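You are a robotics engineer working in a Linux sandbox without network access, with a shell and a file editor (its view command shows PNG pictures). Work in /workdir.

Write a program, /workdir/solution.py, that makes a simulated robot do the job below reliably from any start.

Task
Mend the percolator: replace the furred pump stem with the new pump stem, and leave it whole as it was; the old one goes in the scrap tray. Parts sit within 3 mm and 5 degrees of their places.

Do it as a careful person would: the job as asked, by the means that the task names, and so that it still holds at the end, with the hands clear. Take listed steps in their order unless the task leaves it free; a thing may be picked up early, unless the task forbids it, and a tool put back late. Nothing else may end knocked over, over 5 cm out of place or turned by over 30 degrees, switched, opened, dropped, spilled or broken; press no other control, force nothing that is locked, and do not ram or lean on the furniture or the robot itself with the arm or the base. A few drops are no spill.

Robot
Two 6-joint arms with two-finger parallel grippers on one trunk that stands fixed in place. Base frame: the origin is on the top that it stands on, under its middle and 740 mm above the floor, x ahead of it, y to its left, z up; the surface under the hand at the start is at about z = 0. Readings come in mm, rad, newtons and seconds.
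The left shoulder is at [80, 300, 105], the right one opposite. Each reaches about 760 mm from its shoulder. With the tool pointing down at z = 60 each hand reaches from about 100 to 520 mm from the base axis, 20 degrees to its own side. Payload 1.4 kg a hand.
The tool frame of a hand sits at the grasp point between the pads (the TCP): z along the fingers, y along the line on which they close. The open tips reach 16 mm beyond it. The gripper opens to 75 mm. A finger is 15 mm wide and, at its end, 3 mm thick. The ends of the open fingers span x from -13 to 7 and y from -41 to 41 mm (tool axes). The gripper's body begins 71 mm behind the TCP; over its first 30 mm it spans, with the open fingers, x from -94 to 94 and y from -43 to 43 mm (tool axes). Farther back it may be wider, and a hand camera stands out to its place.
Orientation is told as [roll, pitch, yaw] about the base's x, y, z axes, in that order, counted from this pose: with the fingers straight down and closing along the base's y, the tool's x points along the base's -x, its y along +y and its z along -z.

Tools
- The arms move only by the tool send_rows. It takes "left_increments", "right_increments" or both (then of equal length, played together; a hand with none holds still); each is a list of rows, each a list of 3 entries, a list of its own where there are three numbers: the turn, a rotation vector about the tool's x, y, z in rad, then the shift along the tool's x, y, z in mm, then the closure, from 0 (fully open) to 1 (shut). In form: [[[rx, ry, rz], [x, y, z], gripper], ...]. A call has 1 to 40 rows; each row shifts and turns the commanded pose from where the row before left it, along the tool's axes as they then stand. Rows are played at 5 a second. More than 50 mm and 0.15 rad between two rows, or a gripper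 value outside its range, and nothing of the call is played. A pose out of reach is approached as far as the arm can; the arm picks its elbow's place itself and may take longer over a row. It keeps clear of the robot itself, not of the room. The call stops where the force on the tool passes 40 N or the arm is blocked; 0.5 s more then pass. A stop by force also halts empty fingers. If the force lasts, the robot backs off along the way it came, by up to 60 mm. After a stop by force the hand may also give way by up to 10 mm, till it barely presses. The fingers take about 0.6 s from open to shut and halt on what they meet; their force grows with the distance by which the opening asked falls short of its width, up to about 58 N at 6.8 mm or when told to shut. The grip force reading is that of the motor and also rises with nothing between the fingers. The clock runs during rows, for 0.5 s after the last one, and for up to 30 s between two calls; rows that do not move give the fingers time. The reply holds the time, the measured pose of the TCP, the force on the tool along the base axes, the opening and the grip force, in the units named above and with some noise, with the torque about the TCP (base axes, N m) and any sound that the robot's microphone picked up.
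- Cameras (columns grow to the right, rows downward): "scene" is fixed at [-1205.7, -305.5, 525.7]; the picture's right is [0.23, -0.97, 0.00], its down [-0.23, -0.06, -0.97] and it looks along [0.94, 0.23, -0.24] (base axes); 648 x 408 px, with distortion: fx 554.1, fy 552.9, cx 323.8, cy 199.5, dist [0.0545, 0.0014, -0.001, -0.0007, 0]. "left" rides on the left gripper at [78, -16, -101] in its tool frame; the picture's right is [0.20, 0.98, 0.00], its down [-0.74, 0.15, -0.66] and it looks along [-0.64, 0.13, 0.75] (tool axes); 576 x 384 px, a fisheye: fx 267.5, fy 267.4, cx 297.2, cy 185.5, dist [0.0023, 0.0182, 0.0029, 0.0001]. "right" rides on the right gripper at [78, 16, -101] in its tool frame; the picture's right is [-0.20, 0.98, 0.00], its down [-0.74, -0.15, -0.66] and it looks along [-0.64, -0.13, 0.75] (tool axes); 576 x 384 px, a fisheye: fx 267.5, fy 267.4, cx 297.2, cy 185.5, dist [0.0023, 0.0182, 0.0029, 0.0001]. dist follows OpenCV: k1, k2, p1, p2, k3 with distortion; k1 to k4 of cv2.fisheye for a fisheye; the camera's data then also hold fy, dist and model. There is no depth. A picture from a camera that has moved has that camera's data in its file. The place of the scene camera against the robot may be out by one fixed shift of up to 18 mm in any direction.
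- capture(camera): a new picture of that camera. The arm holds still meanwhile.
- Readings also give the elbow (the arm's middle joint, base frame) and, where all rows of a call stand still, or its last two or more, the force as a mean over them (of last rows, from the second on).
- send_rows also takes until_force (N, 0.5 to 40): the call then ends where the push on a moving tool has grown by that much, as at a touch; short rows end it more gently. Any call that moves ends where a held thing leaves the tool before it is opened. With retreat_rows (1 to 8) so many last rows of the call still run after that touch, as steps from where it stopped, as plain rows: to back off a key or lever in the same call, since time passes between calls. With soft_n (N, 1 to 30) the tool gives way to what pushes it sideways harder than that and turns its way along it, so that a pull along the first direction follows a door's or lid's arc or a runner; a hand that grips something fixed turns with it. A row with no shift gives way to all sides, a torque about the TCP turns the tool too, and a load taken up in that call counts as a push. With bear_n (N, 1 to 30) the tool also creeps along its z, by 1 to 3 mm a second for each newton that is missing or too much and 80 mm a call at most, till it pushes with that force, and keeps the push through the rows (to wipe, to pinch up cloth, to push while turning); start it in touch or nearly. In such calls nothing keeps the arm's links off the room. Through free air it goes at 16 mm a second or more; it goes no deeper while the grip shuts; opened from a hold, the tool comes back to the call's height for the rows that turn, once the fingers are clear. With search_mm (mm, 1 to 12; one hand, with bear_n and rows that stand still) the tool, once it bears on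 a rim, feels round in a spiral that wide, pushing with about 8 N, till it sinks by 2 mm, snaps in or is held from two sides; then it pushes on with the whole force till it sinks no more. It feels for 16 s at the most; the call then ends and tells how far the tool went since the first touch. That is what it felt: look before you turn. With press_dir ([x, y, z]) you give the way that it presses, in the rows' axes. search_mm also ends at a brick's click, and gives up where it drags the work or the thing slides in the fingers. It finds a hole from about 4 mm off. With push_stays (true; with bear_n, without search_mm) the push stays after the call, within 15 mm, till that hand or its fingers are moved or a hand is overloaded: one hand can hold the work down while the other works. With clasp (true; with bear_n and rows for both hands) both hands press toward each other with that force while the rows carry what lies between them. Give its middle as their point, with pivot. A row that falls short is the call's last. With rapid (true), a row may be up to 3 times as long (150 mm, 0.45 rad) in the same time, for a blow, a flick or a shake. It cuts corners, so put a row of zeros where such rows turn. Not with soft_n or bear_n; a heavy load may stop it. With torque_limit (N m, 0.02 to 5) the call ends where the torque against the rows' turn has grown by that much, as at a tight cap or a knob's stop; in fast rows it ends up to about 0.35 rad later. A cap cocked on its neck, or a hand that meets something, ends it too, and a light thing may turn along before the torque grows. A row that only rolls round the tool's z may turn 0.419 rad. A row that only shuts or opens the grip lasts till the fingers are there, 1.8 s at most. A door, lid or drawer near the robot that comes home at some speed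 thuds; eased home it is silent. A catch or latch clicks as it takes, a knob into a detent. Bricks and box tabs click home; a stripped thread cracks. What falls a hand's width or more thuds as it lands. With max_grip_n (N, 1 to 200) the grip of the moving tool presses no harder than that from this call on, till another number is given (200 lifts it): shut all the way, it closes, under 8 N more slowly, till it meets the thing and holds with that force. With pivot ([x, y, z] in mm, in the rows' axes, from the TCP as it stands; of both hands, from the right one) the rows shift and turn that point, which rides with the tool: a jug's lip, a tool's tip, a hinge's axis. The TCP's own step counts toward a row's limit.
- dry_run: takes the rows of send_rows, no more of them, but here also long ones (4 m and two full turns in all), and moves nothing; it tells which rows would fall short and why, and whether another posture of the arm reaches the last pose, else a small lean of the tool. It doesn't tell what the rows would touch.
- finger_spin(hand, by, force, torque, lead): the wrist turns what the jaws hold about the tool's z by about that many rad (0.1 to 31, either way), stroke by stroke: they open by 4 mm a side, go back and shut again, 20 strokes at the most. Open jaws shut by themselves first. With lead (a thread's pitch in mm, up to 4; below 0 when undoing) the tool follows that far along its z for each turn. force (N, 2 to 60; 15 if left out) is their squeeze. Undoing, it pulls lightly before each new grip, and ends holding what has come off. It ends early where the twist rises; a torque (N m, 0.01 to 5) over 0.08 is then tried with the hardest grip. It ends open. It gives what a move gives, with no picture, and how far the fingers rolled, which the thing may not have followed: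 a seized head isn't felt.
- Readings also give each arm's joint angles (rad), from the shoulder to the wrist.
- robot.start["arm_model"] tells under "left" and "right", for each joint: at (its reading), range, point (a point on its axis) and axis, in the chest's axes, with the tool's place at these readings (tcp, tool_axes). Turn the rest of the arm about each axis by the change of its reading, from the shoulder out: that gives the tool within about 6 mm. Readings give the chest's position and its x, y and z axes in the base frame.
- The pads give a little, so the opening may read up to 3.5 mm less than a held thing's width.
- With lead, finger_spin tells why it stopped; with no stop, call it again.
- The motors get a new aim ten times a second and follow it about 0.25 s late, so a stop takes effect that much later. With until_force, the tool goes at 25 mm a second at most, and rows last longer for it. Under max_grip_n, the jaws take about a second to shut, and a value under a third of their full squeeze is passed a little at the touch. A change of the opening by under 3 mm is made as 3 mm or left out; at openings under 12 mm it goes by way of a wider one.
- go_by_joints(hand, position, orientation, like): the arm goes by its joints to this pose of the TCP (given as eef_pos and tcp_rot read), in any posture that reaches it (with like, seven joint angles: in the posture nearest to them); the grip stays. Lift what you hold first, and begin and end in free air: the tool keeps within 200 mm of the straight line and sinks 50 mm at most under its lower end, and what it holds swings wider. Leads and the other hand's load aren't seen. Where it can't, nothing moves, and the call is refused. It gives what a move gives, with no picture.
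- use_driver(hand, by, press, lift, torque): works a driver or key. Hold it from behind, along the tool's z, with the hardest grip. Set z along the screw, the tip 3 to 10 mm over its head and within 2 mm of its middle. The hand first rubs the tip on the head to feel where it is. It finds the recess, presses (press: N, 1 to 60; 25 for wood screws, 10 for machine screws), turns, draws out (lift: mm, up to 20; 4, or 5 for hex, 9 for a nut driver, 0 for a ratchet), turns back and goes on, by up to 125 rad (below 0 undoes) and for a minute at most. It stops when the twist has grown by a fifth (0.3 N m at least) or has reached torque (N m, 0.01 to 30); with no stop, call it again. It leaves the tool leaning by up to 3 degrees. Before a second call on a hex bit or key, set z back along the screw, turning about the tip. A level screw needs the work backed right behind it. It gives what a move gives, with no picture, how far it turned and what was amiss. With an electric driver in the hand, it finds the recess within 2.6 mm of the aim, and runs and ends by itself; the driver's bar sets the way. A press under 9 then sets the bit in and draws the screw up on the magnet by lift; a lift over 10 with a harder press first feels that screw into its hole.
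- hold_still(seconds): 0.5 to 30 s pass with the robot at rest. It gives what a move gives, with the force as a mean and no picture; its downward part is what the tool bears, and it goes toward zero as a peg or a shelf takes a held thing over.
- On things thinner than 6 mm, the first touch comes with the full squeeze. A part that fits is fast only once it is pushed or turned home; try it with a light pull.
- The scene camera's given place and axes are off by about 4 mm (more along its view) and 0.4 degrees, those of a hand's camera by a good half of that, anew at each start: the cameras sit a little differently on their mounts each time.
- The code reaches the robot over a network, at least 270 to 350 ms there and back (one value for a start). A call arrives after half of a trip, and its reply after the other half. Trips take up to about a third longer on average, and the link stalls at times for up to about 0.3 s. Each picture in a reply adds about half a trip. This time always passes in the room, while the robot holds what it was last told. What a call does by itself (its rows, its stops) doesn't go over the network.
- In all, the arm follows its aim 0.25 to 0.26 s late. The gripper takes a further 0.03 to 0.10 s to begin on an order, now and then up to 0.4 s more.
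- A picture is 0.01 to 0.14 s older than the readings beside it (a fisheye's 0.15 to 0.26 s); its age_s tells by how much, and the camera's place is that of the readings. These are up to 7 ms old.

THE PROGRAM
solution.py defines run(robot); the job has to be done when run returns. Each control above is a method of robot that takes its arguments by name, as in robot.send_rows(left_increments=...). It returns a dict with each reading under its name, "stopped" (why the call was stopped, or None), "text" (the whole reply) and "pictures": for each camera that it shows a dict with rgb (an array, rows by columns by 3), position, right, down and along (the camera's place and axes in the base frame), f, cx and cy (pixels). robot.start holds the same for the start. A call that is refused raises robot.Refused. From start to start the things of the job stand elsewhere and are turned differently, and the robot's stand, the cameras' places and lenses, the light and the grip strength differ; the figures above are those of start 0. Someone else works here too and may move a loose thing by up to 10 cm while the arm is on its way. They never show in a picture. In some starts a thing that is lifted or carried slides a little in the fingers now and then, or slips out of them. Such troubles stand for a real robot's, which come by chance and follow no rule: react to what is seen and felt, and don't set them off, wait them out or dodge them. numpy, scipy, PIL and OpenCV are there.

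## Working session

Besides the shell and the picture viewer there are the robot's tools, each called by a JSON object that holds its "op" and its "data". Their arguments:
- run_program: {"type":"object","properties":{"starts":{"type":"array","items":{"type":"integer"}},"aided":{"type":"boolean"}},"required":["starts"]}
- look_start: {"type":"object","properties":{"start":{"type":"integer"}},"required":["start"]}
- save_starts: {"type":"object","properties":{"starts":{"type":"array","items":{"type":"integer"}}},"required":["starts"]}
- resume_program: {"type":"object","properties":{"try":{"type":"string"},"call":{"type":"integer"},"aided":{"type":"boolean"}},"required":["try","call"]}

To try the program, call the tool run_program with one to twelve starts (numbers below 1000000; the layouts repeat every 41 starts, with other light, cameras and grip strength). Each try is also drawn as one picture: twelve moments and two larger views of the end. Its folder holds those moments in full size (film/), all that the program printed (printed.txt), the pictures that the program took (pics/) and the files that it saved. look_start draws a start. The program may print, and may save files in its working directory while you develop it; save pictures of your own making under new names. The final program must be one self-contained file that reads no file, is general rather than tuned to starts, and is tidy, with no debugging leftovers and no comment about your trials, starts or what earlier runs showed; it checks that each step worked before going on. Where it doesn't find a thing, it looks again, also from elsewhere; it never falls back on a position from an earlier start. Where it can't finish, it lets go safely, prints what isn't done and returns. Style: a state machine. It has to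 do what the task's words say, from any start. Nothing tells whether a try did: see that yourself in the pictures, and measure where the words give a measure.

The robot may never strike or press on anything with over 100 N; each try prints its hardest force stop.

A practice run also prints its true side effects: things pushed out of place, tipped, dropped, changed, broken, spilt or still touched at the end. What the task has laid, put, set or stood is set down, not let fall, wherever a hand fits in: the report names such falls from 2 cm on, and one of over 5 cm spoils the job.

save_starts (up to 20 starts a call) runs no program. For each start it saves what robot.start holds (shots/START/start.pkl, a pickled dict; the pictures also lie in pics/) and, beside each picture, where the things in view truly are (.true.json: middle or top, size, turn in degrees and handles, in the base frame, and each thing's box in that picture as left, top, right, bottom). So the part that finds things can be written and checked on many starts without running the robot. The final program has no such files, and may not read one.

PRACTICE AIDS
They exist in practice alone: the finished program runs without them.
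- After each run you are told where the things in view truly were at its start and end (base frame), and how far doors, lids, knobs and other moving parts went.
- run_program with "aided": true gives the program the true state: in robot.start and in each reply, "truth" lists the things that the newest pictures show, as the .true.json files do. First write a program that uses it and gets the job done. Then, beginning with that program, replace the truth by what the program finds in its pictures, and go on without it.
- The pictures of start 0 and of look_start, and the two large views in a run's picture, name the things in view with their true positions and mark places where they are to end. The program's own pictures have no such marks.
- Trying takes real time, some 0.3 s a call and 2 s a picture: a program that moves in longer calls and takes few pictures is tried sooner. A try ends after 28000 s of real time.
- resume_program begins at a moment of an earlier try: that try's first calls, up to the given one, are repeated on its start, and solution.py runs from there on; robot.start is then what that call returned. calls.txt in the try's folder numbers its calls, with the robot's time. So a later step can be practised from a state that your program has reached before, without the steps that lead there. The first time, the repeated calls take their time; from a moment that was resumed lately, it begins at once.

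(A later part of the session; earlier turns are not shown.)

```bash
cd /workdir && cat src/10_geometry.py && sed -n 1,70p src/20_pictures.py && cat devjob.py && cat ov.sh lg.sh && cat t_slip.py
```

```text
def unit(v):
    v = np.asarray(v, float)
    return v / np.maximum(np.linalg.norm(v, axis=-1, keepdims=True), 1e-12)


def length(v):
    return float(np.linalg.norm(v))


def at_height(point, z):
    return np.array([point[0], point[1], z], float)


def heading(angle):
    return np.array([np.cos(angle), np.sin(angle), 0.0])


def bearing(v):
    return float(np.arctan2(v[1], v[0]))


def wrap(angle):
    return (angle + np.pi) % (2 * np.pi) - np.pi


def turn(rotvec):
    """Rotation matrices of rotation vectors."""
    rotvec = np.asarray(rotvec, float)
    return Rotation.from_rotvec(rotvec.reshape(-1, 3)).as_matrix().reshape(rotvec.shape + (3,))


def turn_of(matrix):
    return Rotation.from_matrix(matrix).as_rotvec()


def turn_between(a, b):
    """The least rotation that takes direction a to direction b."""
    axis = np.cross(a, b)
    return turn(unit(axis) * np.arctan2(length(axis), np.dot(a, b)))


def lean_of(axis):
    """Degrees between an axis and the vertical."""
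    return float(np.degrees(np.arccos(np.clip(axis[2], -1, 1))))


def orthonormal(matrix):
    u, _, vt = np.linalg.svd(np.asarray(matrix, float))
    return u @ vt


def pointing(yaw, pitch, roll=0.0):
    """Tool axes with the fingers raised by pitch degrees from straight down towards yaw (rad)."""
    return (turn([0, 0, yaw]) @ turn([0, -np.radians(pitch), 0]) @ FINGERS_DOWN
            @ turn([0, 0, np.radians(roll)]))


class Pose:
    """A place p and axes R."""

    def __init__(self, p, R):
        self.p, self.R = np.array(p, float), np.array(R, float)

    def __mul__(self, other):
        return Pose(self.p + self.R @ other.p, self.R @ other.R)

    def inverse(self):
        return Pose(-self.R.T @ self.p, self.R.T)

    def to_world(self, points):
        return np.asarray(points, float) @ self.R.T + self.p

    def to_local(self, points):
        return (np.asarray(points, float) - self.p) @ self.R

    def shifted(self, shift):
        return Pose(self.p + shift, self.R)

    def towards(self, other, share):
        return Pose(self.p + share * (other.p - self.p),
                    self.R @ turn(share * turn_of(self.R.T @ other.R)))

    def angle_to(self, other):
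        return length(turn_of(self.R.T @ other.R))


class Chain:
    """Kinematics of one arm, and how its true joint angles differ from the motors' readings."""

    JOINTS = [0, 1, 3, 4, 5, 6]
    SAG = np.radians([0, 0.05, 0.09, 0.4, 0.65, 0])  # rad for each N m of the links' weight

    def __init__(self, model, chest):
        self.zero = np.array(model["at"])[self.JOINTS]
        self.limits = np.array(model["range"])[self.JOINTS]
        self.points = chest.to_world(np.array(model["point"])[self.JOINTS])
        self.axes = unit(np.array(model["axis"])[self.JOINTS]) @ chest.R.T
        self.tool = chest * Pose(model["tcp"], orthonormal(np.transpose(model["tool_axes"])))
        self.base = at_height(self.points[0], 0)
        self.offsets, self.shift = np.zeros(6), np.zeros(3)

    def frames(self, q):
        """Tool place and axes, and the joints' points and axes, for each row of joint angles."""
        q = np.atleast_2d(q)
        turns = turn((q - self.zero)[:, :, None] * self.axes)
        R, shift = np.tile(np.eye(3), (len(q), 1, 1)), np.zeros((len(q), 3))
        points, axes = np.empty((2, len(q), 6, 3))
        for j in range(6):
            points[:, j], axes[:, j] = R @ self.points[j] + shift, R @ self.axes[j]
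            R = R @ turns[:, j]
            shift = points[:, j] - R @ self.points[j]
        return R @ self.tool.p + shift, R @ self.tool.R, points, axes

    def pose(self, q):
        p, R, _, _ = self.frames(q)
        return Pose(p[0], R[0])

    def slack(self, q):
        """True less read joint angles."""
        tcp, _, points, axes = self.frames(q)
        weights = [(1, 1.2, (points[:, 1] + points[:, 2]) / 2), (2, 0.9, (points[:, 2] + points[:, 3]) / 2),
                   (3, 0.7, points[:, 3]), (5, 0.7, (points[:, 5] + tcp) / 2)]
        torque = np.zeros((len(tcp), 6))
        for last, mass, centre in weights:
            moments = np.cross(centre[:, None] - points, [0, 0, -0.0098 * mass])
            torque[:, :last + 1] += np.sum(moments * axes, axis=2)[:, :last + 1]
        return self.offsets + self.SAG * torque

    def true_pose(self, read_pose, q):
        """Where the tool truly is at these readings."""
        return (read_pose * self.pose(q).inverse() * self.pose(q + self.slack(q)[0])).shifted(self.shift)

    def solve(self, poses):
        """Read joint angles that truly give these poses, and their least distance to a joint's end."""
        p, R = np.array([t.p for t in poses]) - self.shift, np.array([t.R for t in poses])
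        q = np.tile([0, 0.4, 1.3, 1.0, 1.57, 0.0], (len(p), 1))
        q[:, 0] = self.zero[0] + self.axes[0, 2] * (
            np.arctan2(p[:, 1] - self.base[1], p[:, 0] - self.base[0]) - bearing(self.tool.p - self.base))
        for _ in range(30):
            tcp, axes_now, points, axes = self.frames(q)
            error = np.hstack([(p - tcp) / 200, turn_of(R @ axes_now.transpose(0, 2, 1))])
            if np.abs(error).max() < 1e-5:
                break
            jacobian = np.concatenate([np.cross(axes, tcp[:, None] - points) / 200, axes], axis=2)
            step = np.linalg.solve(jacobian @ jacobian.transpose(0, 2, 1) + 1e-3 * np.eye(6),
                                   jacobian @ error[:, :, None])[:, :, 0]
            step /= np.maximum(1, np.abs(step).max(axis=1, keepdims=True) / 0.5)
            q = np.clip(q + step, self.limits[:, 0] - 0.2, self.limits[:, 1] + 0.2)
        read = q - self.slack(q - self.offsets)
        both = np.stack([q, read])
        room = np.minimum(both - self.limits[:, 0], self.limits[:, 1] - both).min(axis=(0, 2))
        room = np.minimum(room, (read[:, 2] - 0.45) / 2)
        return read, np.where(np.abs(error).max(axis=1) < 2e-3, room, -1.0)
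class Picture:
    """A hand camera's picture with the camera's pose."""

    def __init__(self, data):
        self.rgb = np.asarray(data["rgb"], np.uint8)
        self.focus = np.array([data["f"], data["fy"]], float)
        self.centre = np.array([data["cx"], data["cy"]], float)
        self.dist = np.array(data["dist"], float)
        self.read_pose = Pose(data["position"], orthonormal(
            np.transpose([data["right"], data["down"], data["along"]])))
        self.camera = self.read_pose
        self.tool = None
        self.arm = None
        self.q = None
        self.usable = None

    def bend(self, angle):
        a2, k = angle * angle, self.dist
        return 1 + a2 * (k[0] + a2 * (k[1] + a2 * (k[2] + a2 * k[3])))

    def project_local(self, points):
        across = np.hypot(points[..., 0], points[..., 1]) + 1e-9
        angle = np.minimum(np.arctan2(across, points[..., 2]), 1.6)
        return points[..., :2] * (angle * self.bend(angle) / across)[..., None] * self.focus + self.centre

    def project(self, points):
        return self.project_local(self.camera.to_local(points))

    def local_rays(self, pixels):
        flat = (np.asarray(pixels, float) - self.centre) / self.focus
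        bent = np.linalg.norm(flat, axis=-1) + 1e-12
        angle = bent
        for _ in range(8):
            angle = bent / self.bend(angle)
        return np.concatenate([flat * (np.sin(angle) / bent)[..., None], np.cos(angle)[..., None]], axis=-1)

    def rays(self, pixels):
        return self.local_rays(pixels) @ self.camera.R.T

    def mask_own_hand(self, width):
        """Marks the pixels that show the room, not the fingers or the dark corners."""
        rows, cols = self.rgb.shape[:2]
        mask = np.zeros((rows, cols), np.uint8)
        cv2.circle(mask, tuple(int(c) for c in self.centre), int(1.1 * self.focus[0]), 1, -1)
        mask[:2], mask[-2:], mask[:, :2], mask[:, -2:] = 0, 0, 0, 0
        hand = np.zeros_like(mask)
        solids = [np.array(solid, float) * [1, side, 1] + [0, side * width / 2, 0]
                  for solid in FINGER_SOLIDS for side in (-1, 1)] + [np.array(PALM_SOLID, float)]
        for solid in solids:
            between = (solid[:, None] + solid[None]).reshape(-1, 3) / 2
            outline = cv2.convexHull(np.round(self.project(self.tool.to_world(between))).astype(np.int32))
            cv2.fillConvexPoly(hand, outline, 1)
        self.usable = (mask & (1 - cv2.dilate(hand, np.ones((5, 5), np.uint8)))).astype(np.float32)

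    @cached_property
    def tones(self):
        """Smoothed colours on a scale that doesn't depend on the exposure."""
        rgb = self.rgb.astype(np.float32) + 4
        level = np.percentile(rgb[self.usable > 0].mean(axis=1), 50)
        return cv2.GaussianBlur(100 * np.sqrt(rgb / level), (0, 0), 0.7).astype(np.float32)

    @cached_property
    def slopes(self):
        """Products of the colour gradients (xx, xy, yy) and the mask."""
        gx = cv2.Sobel(self.tones, cv2.CV_32F, 1, 0, scale=1 / 8)
        gy = cv2.Sobel(self.tones, cv2.CV_32F, 0, 1, scale=1 / 8)
        return np.dstack([(gx * gx).sum(2), (gx * gy).sum(2), (gy * gy).sum(2), self.usable])

    @cached_property
    def hues(self):
"""dev only: runs the Job with logs, picture dumps and checkpoints. conf.json: {"ck":path,"stop":n}"""
import harness,core,functools,sys,traceback
from harness import *
KEY={'pot':'percolator pot','lid':'percolator lid','spreader plate':'spreader','basket':'grounds','spring':'spring','furred stem':'furred','new stem':'new pump'}
W=None;J=None
def true_base(name):
    try: t=W.truth(KEY[name])
    except IndexError: return None
    p=np.array([*t['centre'][:2],t['foot_top_z'][0]],float)
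    if name=='pot': p-=6*heading(np.radians(t['yaw']))
    return p
def nearest(shape,pose):
    c=[(n,true_base(n)) for n in KEY if {'pot':POT,'lid':LID,'spreader plate':SPREADER,'basket':BASKET,'spring':SPRING}.get(n,STEM) is shape]
    c=[(n,p) for n,p in c if p is not None]
    if not c: return '?',''
    n,p=min(c,key=lambda e:length(e[1]-pose.p)); return n,f"err {pose.p-p} tilt {W.truth(KEY[n])['tilt']}"
SH={id(v):k for k,v in vars(core).items() if isinstance(v,Shape)}
depth=[0]
def spy(name):
    f=getattr(core,name)
    def g(shape,*a,**k):
        depth[0]+=1
        try: r=f(shape,*a,**k); shape=SPRING if name=='fit_spring' else shape
        finally: depth[0]-=1
        if not depth[0]:
            n,e=nearest(shape,r[0]); W.log(f'   {name[:8]} {SH[id(shape)]} {r[0].p} lean {np.degrees(r[0].R[:2,2])} q {r[1]:.2f} {e}')
            with open('fits.pkl','ab') as o: pickle.dump((W.last,name,SH[id(shape)],r[0],r[1]),o)
        return r
    setattr(core,name,g)
for n in('fit_standing','fit_held','search_standing','fit_spring','fit_lying'): spy(n)
_fh=core.find_handle
_cal=core.calibrate
def cal(chain,m,P,F):
    r=_cal(chain,m,P,F); W.log('   cal',len(F[0]),'%.2f'%r[1],np.degrees(chain.offsets),chain.shift); return r
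core.calibrate=cal
def fh(*a):
    r=_fh(*a)
    try: W.log(f"   handle {np.degrees(r[0]):.1f} dark {r[1]:.2f} err {np.degrees(wrap(r[0]-np.radians(W.truth('percolator pot')['yaw']))):.1f}")
    except IndexError: pass
    return r
core.find_handle=fh
_dk=core.darkest
def dk(points,*a):
    r=_dk(points,*a)
    if points.shape[1]==5: W.log('   bar shift %.1f dark %.2f width %d'%(r[0]@span(20,1),r[1],(r[0]>0).sum()))
    return r
core.darkest=dk
_look=Arm.look
def look(a):
    p=_look(a); W.last=W.n
    if J.pictures or a.chain.offsets.any(): dump(p,str(W.n))
    return p
Arm.look=look
_play=Arm.play
def play(a,*x,**k):
    try: return _play(a,*x,**k)
    finally:
        e=np.degrees(a.command.angle_to(a.read_pose))
        if e>1.3 or length(a.lag)>6: W.log(f'   ?? command off {e:.1f} deg, lag {a.lag}')
Arm.play=play
_feel=Arm.feel
def feel(a,*x,**k):
    r=_feel(a,*x,**k)
    if r: W.log(f'   feel short {r:.1f}')
    return r
Arm.feel=feel
_sight=Bench.sight
def sight(B,part,c,reach,p):
    depth[0]+=1
    try: r=_sight(B,part,c,reach,p)
    finally: depth[0]-=1
    t=W.T and W.truth(KEY[part.name])
    W.log(f'   sight {part.name} reach {reach}',*(['-'] if r is None else [part.shape.middle(r),'yaw %.0f lean %.0f'%(np.degrees(bearing(r.R[:,2])),lean_of(r.R[:,2]))]),'| true',t and (t['centre'],t['tilt']))
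    if r is not None:
        with open('fits.pkl','ab') as o: pickle.dump((W.last,'sight',SH[id(part.shape)],r,1),o)
    return r
Bench.sight=sight
_off=Job.off_stem
def off(J,stem):
    r=_off(J,stem); W.log('   OFF',stem.name,r); return r
Job.off_stem=off
class W0:
    def __init__(s,W): s.start=pickle.load(open('/workdir/shots/0/start.pkl','rb'))
def boot(robot,ck):
    global W,J
    W,(J,state)=restore(robot,'/workdir/'+ck)
    fresh=Bench(J.arms)
    for k,v in Job(W0(W)).__dict__.items(): J.__dict__.setdefault(k,v)
    for p,f in zip(J.bench.parts,fresh.parts): p.__dict__.update({k:v for k,v in f.__dict__.items() if k not in('host','place','shifted','astray','lost') or k not in p.__dict__})
    if not hasattr(J.planner,'snags'): J.planner=Planner(J.bench)
    for a in J.arms: a.rest=a.posed(-52,300,220,25)
    if J.move is not None and not hasattr(J.move,'rights'): J.move.rights=False
    return W,J,state
def run(robot):
    global W,J
    conf=json.load(open('/workdir/conf.json'))
    if conf.get('ck'):
        W,J,state=boot(robot,conf['ck'])
        state=conf.get('state',state); exec(conf.get('do',''))
    else: W=Wrap(robot); J=Job(W); state='survey'
    count=[0]
    for name in STATES:
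        def wrapped(self,f=getattr(Job,name),name=name):
            m=self.move
            if name=='locate' and not os.path.exists('p/sl0.pkl'):
                for a in self.arms:
                    for i,p in enumerate([p for p in self.pictures if p.arm is a][:10]): dump(p,f's{a.side[0]}{i}')
                P=self.pictures; self.pictures=[]; save(W,(self,name),f'{W.n}'); self.pictures=P
                if conf.get('stop',99)<0: return None
            if name in('choose','align','recover'):
                if name=='choose':
                    self.pictures=[]; count[0]+=1
                save(W,(self,name),f'{W.n}'); W.pt()
                if count[0]>conf.get('stop',99): return None
            W.log(f'== {name} call {W.n}',*([m.arm.side,m.part.name,'->',m.host.name if m.host else m.spot,'pitch',m.pitch,getattr(m,'give_pitch',None) or '','swings',np.degrees([m.take_swing,m.give_swing])] if m and name in('approach','reach_handle') else []))
            if name=='seat':
                held=(m.arm.pose*self.grip).p; th=true_base(m.part.name); tt=true_base(m.host.name)
                if th is not None and tt is not None:
                    d=(held-th)-(self.target-tt); d=turn([0,0,-(m.arm.outward(self.target)+m.give_swing)])@d
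                    W.log(f'   REL {m.part.name.split()[0]} out {d[0]:.1f} side {d[1]:.1f} pitch {m.pitch} nudge {self.nudges}')
            try: return f(self)
            except Exception as e: W.log('!! ',name,repr(e)); raise
        wrapped.__name__=name; setattr(Job,name,wrapped)
    try: J.run(getattr(J,state))
    except SystemExit: pass
    W.pt()
    if 'truth' in robot.start and conf.get('final',1):
        W.log('END',W.n,W.t)
STATES=[n for n in 'survey level locate look_round choose reach_handle take_handle approach grasp lift set_down align find_host seek seat back_off press_lid release check recover give_up finish'.split() if hasattr(Job,n)]
#!/bin/bash
grep -vE "^[0-9]+ (send|capture)|CHECKP|^   T |== (choose|grasp|lift|release|check|set_down)" runs/0$1/log.txt | sed 's/  */ /g' | cut -c1-${2:-150} | ${3:-cat}
#!/bin/bash
# lg.sh RUN_startS fromcall tocall [width] [egrep -v pattern]
f=$(ls -d /workdir/runs/0*$1 | tail -1)/log.txt
awk -v a=${2:-0} -v b=${3:-99999} '/^[0-9]+ /{n=$1} n>=a&&n<=b' $f | grep -Ev "capture|CHECKP|${5:-   T }" | sed "s/{'until_force': /uf/;s/{'max_grip_n': /mg/;s/}//;s/ send / /;s/ t [0-9.]* / /;s/stopped in row/row/;s/(left hand): //;s/(right hand): //;s/, /,/g" | cut -c1-${4:-170}
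import glob,re
runs=0
for f in sorted(glob.glob('runs/0*/log.txt')):
    L=open(f).read().split('\n')
    if not L[0].startswith('== survey') or int(f[5:8])<23: continue
    runs+=1
    for i,l in enumerate(L):
        if l.startswith(('== approach','== reach_handle')): what=' '.join(l.split()[4:9]); 
        if l.startswith('== '): st=l.split()[1]
        if 'Slipped' in l:
            k=[x for x in L[:i] if ' send ' in x][-1]
            m=re.search(r'send (\w) (\d+) .*?(\[.*?\]) F',k); row=re.search(r'row (\d+)',k)
            key={'lid':'percolid','spreader':'spreaplat','basket':'grounbask','spring':'baskespri','furred':'furrestem','new':'newstem'}[what.split()[1]]
            T=[x for x in L[i:] if x.startswith('   T ')]; T=T[2] if len(T)>2 else T[-1]
            e=re.search(key+r' (\[.*?\] \[.*?\] t\d+)',T)
            print(f[5:-8],st,what[:28],'rows',m[2],'at',row and row[1],m[3],'->',e and e[1])
print(runs)
```

```bash
cd /workdir && ls runs/045_start109 | head -60 | tr '\n' ' '; echo; ls runs/045_start93 | grep ck_ | tr '\n' ' '; echo; python t_slip.py 2>&1 | tail -50
```

```text
calls.txt ck_121.pkl ck_166.pkl ck_219.pkl ck_44.pkl ck_68.pkl ck_69.pkl film film.png fits.pkl log.txt p pics printed.txt solution.py 
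ck_108.pkl ck_125.pkl ck_139.pkl ck_158.pkl ck_167.pkl ck_183.pkl ck_193.pkl ck_208.pkl ck_219.pkl ck_222.pkl ck_223.pkl ck_272.pkl ck_330.pkl ck_382.pkl ck_434.pkl ck_44.pkl ck_490.pkl ck_538.pkl ck_586.pkl ck_635.pkl ck_74.pkl ck_91.pkl 
024_start13 align left spreader plate -> new rows 32 at 5 [209.2, 562.0, 107.8] -> [233.0, 594.0] [0.0, 15.0] t0
025_start7 set_down left lid -> [258. 490.9 rows 3 at 1 [257.2, 493.3, 90.2] -> [260.0, 489.0] [0.0, 47.0] t0
027_start19 align left spring -> new stem rows 5 at 5 [288.5, 94.6, 178.8] -> [90.0, 153.0] [-3.0, 16.0] t90
027_start24 align left basket -> new stem rows 33 at 25 [335.6, 304.3, 172.9] -> [355.0, 309.0] [34.0, 75.0] t0
027_start25 set_down left spreader plate -> [395. rows 29 at 17 [414.3, 292.3, 146.4] -> [417.0, 281.0] [0.0, 15.0] t0
027_start29 set_down left spreader plate -> [395. rows 30 at 21 [281.6, 411.9, 204.0] -> [303.0, 393.0] [0.0, 15.0] t0
027_start31 grasp left spreader plate -> [417. rows 4 at 1 [406.4, 163.0, 139.6] -> [425.0, 154.0] [114.0, 131.0] t1
027_start31 grasp left spreader plate -> [417. rows 4 at 1 [407.8, 162.3, 139.0] -> [423.0, 430.0] [0.0, 15.0] t0
031_start27 align left lid -> pot pitch rows 17 at 15 [341.7, 314.0, 185.4] -> [336.0, 338.0] [33.0, 81.0] t0
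031_start32 set_down left lid -> [257.8 491.2 rows 31 at 20 [347.9, 360.8, 142.2] -> [351.0, 336.0] [0.0, 47.0] t0
031_start33 set_down left spreader plate -> [395. rows 2 at 2 [390.7, 475.5, 47.5] -> [394.0, 476.0] [0.0, 15.0] t0
031_start33 align left spring -> new stem rows 22 at 15 [274.0, 84.8, 179.6] -> [303.0, 104.0] [4.0, 20.0] t0
041_start44 align left lid -> pot pitch rows 19 at 12 [328.7, 338.2, 162.0] -> [342.0, 362.0] [0.0, 47.0] t0
041_start66 align left spring -> new stem rows 30 at 15 [215.6, 200.7, 176.7] -> [248.0, 249.0] [0.0, 16.0] t0
041_start74 set_down left lid -> [257.8 491.1 rows 32 at 27 [305.8, 426.7, 122.3] -> [332.0, 406.0] [0.0, 47.0] t0
041_start74 set_down left lid -> [197.5 538.3 rows 33 at 16 [246.2, 333.4, 231.7] -> [242.0, 299.0] [0.0, 47.0] t0
045_start109 set_down left lid -> [257.8 491. rows 26 at 10 [350.5, 275.4, 183.3] -> [365.0, 299.0] [-36.0, 85.0] t138
045_start115 align left basket -> new stem rows 29 at 4 [225.0, 588.7, 120.4] -> [247.0, 609.0] [0.0, 40.0] t0
045_start115 align left lid -> pot pitch rows 22 at 5 [254.1, 484.8, 175.7] -> [252.0, 491.0] [0.0, 47.0] t0
045_start93 align left spreader plate -> new rows 15 at 4 [253.4, 262.6, 195.5] -> [294.0, 312.0] [0.0, 15.0] t180
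67
```

```bash
cd /workdir && cat vf.py vp.py; ./lg.sh 45_start109 66 100 200 "xxxx" | head -60
```

```text
"""vf.py RUN_startS cols zoom size call[:SHAPE] ... : pictures with the fits made on them -> v/m.png (zoom 0: whole picture)"""
import sys,glob,core
from dims import *
def fits(d):
    F=[];f=open(d+'/fits.pkl','rb')
    while True:
        try: F.append(pickle.load(f))
        except EOFError: return F
def rundir(r): return sorted(glob.glob('/workdir/runs/0*'+r))[-1]
if __name__=='__main__':
    k=float(sys.argv[3]);size=int(sys.argv[4]);O=[];L=[]
    for a in sys.argv[5:]:
        d=rundir(sys.argv[1])
        if '/' in a: r,a=a.split('/'); d=rundir(r)
        n,*w=a.split(':');p=load(f'{d}/p/{n}.pkl')
        items=[(getattr(core,s),pose) for c,_,s,pose,q in fits(d) if c==int(n)] if 'raw' not in w else []
        if not size or not items:
            im=cv2.resize(np.ascontiguousarray(p.rgb[:,:,::-1]),None,fx=k,fy=k,interpolation=cv2.INTER_CUBIC)
            for i,(sh,pose) in enumerate(items):
                for u in p.project(pose.to_world(visible_edges(sh,pose,p,[])[0])): cv2.circle(im,tuple(((u+.5)*k*8-4).astype(int).tolist()),6,[(0,0,255),(0,255,255),(255,0,255)][i%3],-1,cv2.LINE_AA,3)
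            im=np.ascontiguousarray(im[::-1,::-1])
            if size: c=np.array(im.shape[1::-1])*[.5,.68]; x,y=(c-size*k/2).astype(int); y=min(y,im.shape[0]-int(size*k)); im=im[y:y+int(size*k),x:x+int(size*k)]
            O.append(im)
        else:
            if w: items.sort(key=lambda it:it[0] is not getattr(core,w[0]))
            O.append(draw(p,items,int(k),size))
        L.append(a)
    montage(O,'v/m.png',int(sys.argv[2]),1,L)
"""vp.py RUN cols scale name... : raw program pictures (turned upright) -> v/m.png"""
import sys,glob,cv2,numpy as np
d=sorted(glob.glob('/workdir/runs/0*'+sys.argv[1]))[-1]; cols=int(sys.argv[2]); k=float(sys.argv[3]); O=[]
for n in sys.argv[4:]:
    f=glob.glob(f'{d}/pics/{int(n):03d}_*.png')[0]; im=cv2.resize(cv2.imread(f)[::-1,::-1],None,fx=k,fy=k,interpolation=cv2.INTER_CUBIC)
    cv2.putText(im,f.split('/')[-1][:-4],(5,18),0,.6,(0,255,255),2); O.append(im)
while len(O)%cols: O.append(O[0]*0)
cv2.imwrite('/workdir/v/m.png',np.vstack([np.hstack(O[i:i+cols]) for i in range(0,len(O),cols)]))
66 r 4  [427.0,69.0,92.0] F [-0.1,0.5,0.3] w 44.0 0.1
67 r 37  [243.0,-529.9,217.5] F [-0.6,1.3,-0.9] w 44.0 0.0
== set_down call 67
68 l 26  [350.5,275.4,183.3] F [-1.2,0.1,-0.6] w 0.0 32.9 row 10 the held thing left the tool; the commanded pose is now the measured one
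!!  set_down Slipped('something slipped from the left hand')
   T percopot [335.0,161.0] [0.0,125.0] t0 | newstem [249.0,-129.0] [0.0,137.0] t0 | spreaplat [330.0,164.0] [115.0,130.0] t0 | percolid [365.0,299.0] [-36.0,85.0] t138 | furrestem [330.0,164.0] [4.0,
== recover call 68
69 l 2  [350.5,275.1,183.3] F [0.0,0.5,0.0] w 53.3 0.0
   T percopot [335.0,161.0] [0.0,125.0] t0 | newstem [249.0,-129.0] [0.0,137.0] t0 | spreaplat [330.0,164.0] [115.0,130.0] t0 | percolid [365.0,299.0] [-36.0,85.0] t138 | furrestem [330.0,164.0] [4.0,
== choose call 69
== seek call 69
70 l 6  [265.5,300.4,182.3] F [0.1,-0.2,0.6] w 75.1 0.0
   sight lid reach 450 - | true ([365.0,299.0,24.0],138)
72 l 2  [231.2,304.8,182.5] F [0.2,0.3,0.3] w 75.1 0.1
   sight lid reach 450 - | true ([365.0,299.0,24.0],138)
74 l 9  [382.0,273.7,185.3] F [-1.5,-0.1,-0.9] w 75.1 0.1
   sight lid reach 450 [316.5  -9.7  23.8] yaw 0 lean 0 | true ([365.0,299.0,24.0],138)
76 l 12  [286.9,61.5,186.0] F [0.0,1.0,-0.3] w 75.1 0.1
   sight lid reach 30 - | true ([365.0,299.0,24.0],138)
78 l 4  [237.1,120.6,212.9] F [-0.3,-0.3,0.3] w 75.1 0.0
   sight lid reach 30 - | true ([365.0,299.0,24.0],138)
80 l 15  [179.9,288.5,182.8] F [0.4,-0.5,1.1] w 75.1 0.0
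   sight lid reach 450 - | true ([365.0,299.0,24.0],138)
82 l 19  [301.0,86.2,185.0] F [-1.0,0.6,-1.4] w 75.1 0.1
   sight lid reach 450 - | true ([365.0,299.0,24.0],138)
84 l 27  [249.8,534.1,218.1] F [-0.2,-0.4,-0.5] w 75.1 0.1
85 r 40  [271.4,25.8,190.8] F [0.3,-1.2,0.0] w 75.1 0.0
86 r 7  [156.9,92.8,186.9] F [-1.0,-1.5,-1.8] w 75.1 0.0
   sight lid reach 450 [442.4 178.2  23.5] yaw 0 lean 0 | true ([365.0,299.0,24.0],138)
88 r 12  [350.9,27.3,184.7] F [0.8,0.8,0.3] w 75.1 0.0
   sight lid reach 30 - | true ([365.0,299.0,24.0],138)
90 r 6  [434.5,1.4,187.3] F [-1.6,-0.9,-1.9] w 75.1 0.2
   sight lid reach 30 - | true ([365.0,299.0,24.0],138)
92 r 40  [278.3,-516.3,216.9] F [0.2,0.2,0.9] w 75.1 0.0
93 r 3  [242.4,-529.1,219.2] F [-1.2,-0.6,-0.6] w 75.1 0.0
94 l 17  [319.3,296.8,184.6] F [0.8,-0.2,0.6] w 75.1 0.0
   sight lid reach 450 - | true ([365.0,299.0,24.0],138)
96 l 6  [231.3,269.2,183.7] F [-0.1,0.3,0.9] w 75.1 0.0
   sight lid reach 450 - | true ([365.0,299.0,24.0],138)
98 l 21  [247.0,533.1,218.4] F [-0.4,-1.4,-0.6] w 75.1 0.1
99 r 40  [349.7,-11.4,216.9] F [-0.9,-0.7,-0.8] w 75.1 0.0
100 r 14  [146.6,140.5,216.7] F [0.3,-1.5,-1.2] w 75.1 0.0
```

```bash
cd /workdir && ./lg.sh 45_start93 220 262 200 "xxxx" | head -60; cat harness.py; cat exp10.py
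```

```text
220 l 20  [312.7,253.6,193.9] F [0.6,-0.4,-0.1] w 19.5 21.6
222 l 15  [253.4,262.6,195.5] F [-0.4,0.1,-0.9] w 0.0 21.6 heard: thud row 4 the held thing left the tool; the commanded pose is now the measured one
!!  align Slipped('something slipped from the left hand')
   T percopot [309.0,155.0] [0.0,125.0] t0 | newstem [307.0,160.0] [4.0,141.0] t0 | percolid [257.0,490.0] [0.0,47.0] t0 | scraptray [400.0,-200.0] [0.0,28.0] t0 | spreaplat [294.0,312.0] [-3.0,19.0] 
== recover call 222
223 l 2  [253.5,262.6,195.6] F [0.0,0.8,-0.4] w 43.5 0.1
   T percopot [309.0,155.0] [0.0,125.0] t0 | newstem [307.0,160.0] [4.0,141.0] t0 | percolid [257.0,490.0] [0.0,47.0] t0 | scraptray [400.0,-200.0] [0.0,28.0] t0 | spreaplat [294.0,312.0] [0.0,15.0] t
== choose call 223
== seek call 223
224 l 3  [213.3,287.4,189.9] F [-0.1,0.2,0.5] w 74.5 0.1
   sight spreader plate reach 450 - | true ([294.0,312.0,8.0],180)
226 l 21  [234.1,544.6,228.8] F [-0.5,-0.8,-0.8] w 74.5 0.0
227 r 40  [339.5,2.9,202.4] F [0.5,1.1,0.4] w 74.8 0.1
228 r 11  [179.3,128.4,195.1] F [-0.3,-1.7,-0.5] w 74.8 0.1
   sight spreader plate reach 450 - | true ([294.0,312.0,8.0],180)
230 r 40  [359.5,-442.3,219.7] F [1.5,-0.1,0.6] w 74.8 0.1
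231 r 11  [242.9,-542.7,226.0] F [-0.1,-0.8,0.2] w 74.8 0.1
232 l 31  [156.5,195.3,190.1] F [1.0,-0.8,0.9] w 74.5 0.1
   sight spreader plate reach 450 - | true ([294.0,312.0,8.0],180)
234 l 13  [312.2,272.8,190.9] F [-0.1,1.1,0.7] w 74.5 0.1
   sight spreader plate reach 450 [298.6 309.4   7.9] yaw 0 lean 0 | true ([294.0,312.0,8.0],180)
236 l 10  [209.4,323.4,190.1] F [-0.1,-0.7,-0.7] w 74.5 0.1
   sight spreader plate reach 30 - | true ([294.0,312.0,8.0],180)
238 l 4  [287.1,326.0,188.7] F [-0.6,0.1,-1.5] w 74.5 0.0
   sight spreader plate reach 30 - | true ([294.0,312.0,8.0],180)
240 l 15  [233.0,544.9,228.6] F [-0.2,-0.5,-0.9] w 74.5 0.0
241 r 40  [394.9,-38.4,206.5] F [-1.3,-0.7,0.2] w 74.8 0.0
242 r 19  [140.6,182.3,197.6] F [0.6,0.4,-0.9] w 74.8 0.0
   sight spreader plate reach 450 - | true ([294.0,312.0,8.0],180)
244 r 40  [415.5,-359.7,217.6] F [0.6,-0.2,-0.5] w 74.8 0.1
245 r 19  [242.7,-542.2,227.2] F [-0.4,0.2,0.2] w 74.8 0.0
246 l 24  [221.8,238.4,191.9] F [1.2,-0.3,1.0] w 74.5 0.0
   sight spreader plate reach 450 - | true ([294.0,312.0,8.0],180)
248 l 24  [233.5,545.7,227.7] F [-0.5,-0.2,-0.2] w 74.5 0.1
249 r 40  [238.7,44.3,197.6] F [-0.7,-0.2,-0.2] w 74.8 0.0
250 r 7  [113.4,100.2,191.8] F [-0.4,-0.8,0.7] w 74.8 0.0
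   sight spreader plate reach 450 [299.6 325.7   9.1] yaw 0 lean 0 | true ([294.0,312.0,8.0],180)
252 r 13  [265.4,207.5,199.4] F [-0.8,-2.5,-0.2] w 74.8 0.0
   sight spreader plate reach 30 - | true ([294.0,312.0,8.0],180)
254 r 8  [145.7,195.1,197.0] F [0.6,1.6,1.0] w 74.8 0.0
   sight spreader plate reach 30 - | true ([294.0,312.0,8.0],180)
256 r 40  [427.2,-343.9,217.1] F [1.0,0.2,1.1] w 74.8 0.1
257 r 21  [243.3,-542.9,226.0] F [-0.2,-0.4,-0.6] w 74.8 0.1
258 l 11  [108.5,437.8,190.5] F [0.4,-0.2,-0.8] w 74.5 0.0
   sight spreader plate reach 450 - | true ([294.0,312.0,8.0],180)
260 l 13  [218.6,268.7,190.3] F [-0.3,-0.9,0.7] w 74.5 0.0
   sight spreader plate reach 450 - | true ([294.0,312.0,8.0],180)
262 l 13  [382.7,180.7,192.0] F [-0.8,-0.3,-0.6] w 74.5 0.1
"""dev only: logging wrapper, picture dumps, checkpoints"""
import pickle,copyreg,os,time,numpy as np,json
import core
from core import *
np.set_printoptions(suppress=True,linewidth=200,precision=1)
def _state(self):
    return {k:v for k,v in self.__dict__.items() if k not in('tones','slopes','hues','edges')}
Picture.__getstate__=_state
class Wrap:
    def __init__(s,robot): s.bind(robot); s.n=0; s.last=0; s.T={}; s.t=0; s.upd(robot.start)
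    def bind(s,robot): s.r=robot; s.start=robot.start; s.Refused=robot.Refused; s.f=open('log.txt','a',buffering=1)
    def __getstate__(s): return {'n':s.n,'T':s.T,'t':s.t,'last':s.last}
    def __setstate__(s,d): s.__dict__.update(d)
    def log(s,*a): print(*a,file=s.f)
    def upd(s,r):
        for t in r.get('truth') or []: s.T[t['name']]=t
    def truth(s,key):
        t=[t for n,t in s.T.items() if key in n][0]
        return t
    def base(s,key):
        t=s.truth(key); return np.array([t['centre'][0],t['centre'][1],t['foot_top_z'][0]])
    def pt(s):
        s.log('   T',' | '.join('%s %s %s t%s'%(n.split()[0][:5]+n.split()[-1][:4],t['centre'][:2],t['foot_top_z'],t['tilt']) for n,t in s.T.items() if 'centre' in t and not any(k in n for k in('leaflet','can'))))
    def call(s,name,**kw):
        r=getattr(s.r,name)(**kw); s.n+=1; s.upd(r)
        if name in('capture',): s.log(s.n,'capture',kw['camera']); return r
        if name=='dry_run': s.log(s.n,'dry',r['text'][:300].replace('\n',' / ')); return r
        extra=[l for l in r['text'].split('\n') if not l.startswith(('left_','right_','chest','time_s','stops so far','left joints','right joints'))]
        s.t=r['time_s']
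        for h in('left','right'):
            if h+'_increments' in kw or kw.get('hand')==h:
                s.log(s.n,name[:4],h[0],len(kw.get(h+'_increments',[])),{k:v for k,v in kw.items() if 'incr' not in k} or '','t',r['time_s'],r[h+'_eef_pos'],'F',r[h+'_contact_force'],'w',r[h+'_width'],r[h+'_grip_force'],*[e.replace('the force on the tool changed by as much as was asked; the commanded pose now lies on the row\'s line, as far along as the tool got','TOUCH')[:200] for e in extra])
        return r
    def __getattr__(s,name):
        if name in('send_rows','capture','dry_run','hold_still','go_by_joints'): return lambda **kw: s.call(name,**kw)
def dump(p,name):
    d=_state(p).copy(); a=d.pop('arm'); d['side']=a.side; d['width']=a.width; d['T']=dict(a.robot.T); d['usable']=cv2.imencode('.png',d['usable'].astype(np.uint8))[1]; d['rgb']=cv2.imencode('.png',d['rgb'])[1]
    os.makedirs('p',exist_ok=True); pickle.dump(d,open(f'p/{name}.pkl','wb'))
def load(path):
    d=pickle.load(open(path,'rb')); p=Picture.__new__(Picture); p.__dict__.update(d)
    if p.rgb.ndim<3: p.rgb=cv2.imdecode(p.rgb,-1); p.usable=cv2.imdecode(p.usable,-1)
    p.usable=p.usable.astype(np.float32); return p
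def save(W,obj,name): pickle.dump((W,obj),open(f'ck_{name}.pkl','wb')); W.log('CHECKPOINT',name,'call',W.n)
def restore(robot,path):
    W,obj=pickle.load(open(path,'rb')); W.bind(robot); return W,obj
"""drops the spring and photographs it"""
from harness import *
import devjob
def run(robot):
    conf=json.load(open('/workdir/conf.json'))
    W,J,state=devjob.boot(robot,conf['ck'])
    for a in J.arms: a.rest=a.posed(-52,300,220,25)
    J.move=J.planner.next_move(); move=J.move; arm=move.arm; B=J.bench; part=move.part
    J.approach(); J.grasp(); J.lift()
    J.travel(arm,Pose(conf['drop'],pointing(arm.outward(np.array(conf['drop'])),move.pitch+conf.get('tilt',0))))
    part.place=upright(at_height(conf['drop'],0)); J.grip=None
    arm.grip(75); arm.robot.hold_still(seconds=3)
    key=devjob.KEY[part.name]
    def pos(): return np.array(W.truth(key)['centre'],float)
    for pt in (part.place.p,part.place.p+[-150,0,0],part.place.p+[0,-150,0]):
        next(J.views(arm,pt,25)); W.log('RES',W.truth(key))
        if pos()[2]<40: break
    save(W,(J,'choose'),f'{W.n}')
    part.place=upright(at_height(pos(),0))
    for p in J.views(arm,part.place.p,25,[part]): W.log('RES',W.n,W.truth(key))
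```

```bash
cd /workdir && python vf.py 45_start109 2 1.5 0 70:raw 71:raw 73:raw 75:raw 2>&1 | tail -3; ls runs/045_start109/p | head -80 | tr '\n' ' '
```

```text
    d=pickle.load(open(path,'rb')); p=Picture.__new__(Picture); p.__dict__.update(d)
                  ~~~~^^^^^^^^^^^
FileNotFoundError: [Errno 2] No such file or directory: '/workdir/runs/045_start109/p/70.pkl'
101.pkl 103.pkl 105.pkl 109.pkl 111.pkl 113.pkl 115.pkl 117.pkl 119.pkl 121.pkl 123.pkl 125.pkl 127.pkl 129.pkl 131.pkl 133.pkl 135.pkl 139.pkl 141.pkl 143.pkl 147.pkl 149.pkl 153.pkl 157.pkl 159.pkl 161.pkl 163.pkl 166.pkl 169.pkl 171.pkl 173.pkl 175.pkl 177.pkl 179.pkl 181.pkl 185.pkl 187.pkl 189.pkl 193.pkl 195.pkl 199.pkl 201.pkl 203.pkl 206.pkl 208.pkl 210.pkl 212.pkl 214.pkl 216.pkl 219.pkl 25.pkl 27.pkl 29.pkl 31.pkl 33.pkl 35.pkl 37.pkl 39.pkl 41.pkl 43.pkl 47.pkl 49.pkl 53.pkl 58.pkl 64.pkl 71.pkl 73.pkl 75.pkl 77.pkl 79.pkl 81.pkl 83.pkl 87.pkl 89.pkl 91.pkl 95.pkl 97.pkl sl0.pkl sl1.pkl sl2.pkl 
```

```bash
cd /workdir && python vf.py 45_start109 2 1.5 0 71:raw 73:raw 45_start93/225:raw 45_start93/235:raw 2>&1 | tail -3
```

```text
(no output)
```

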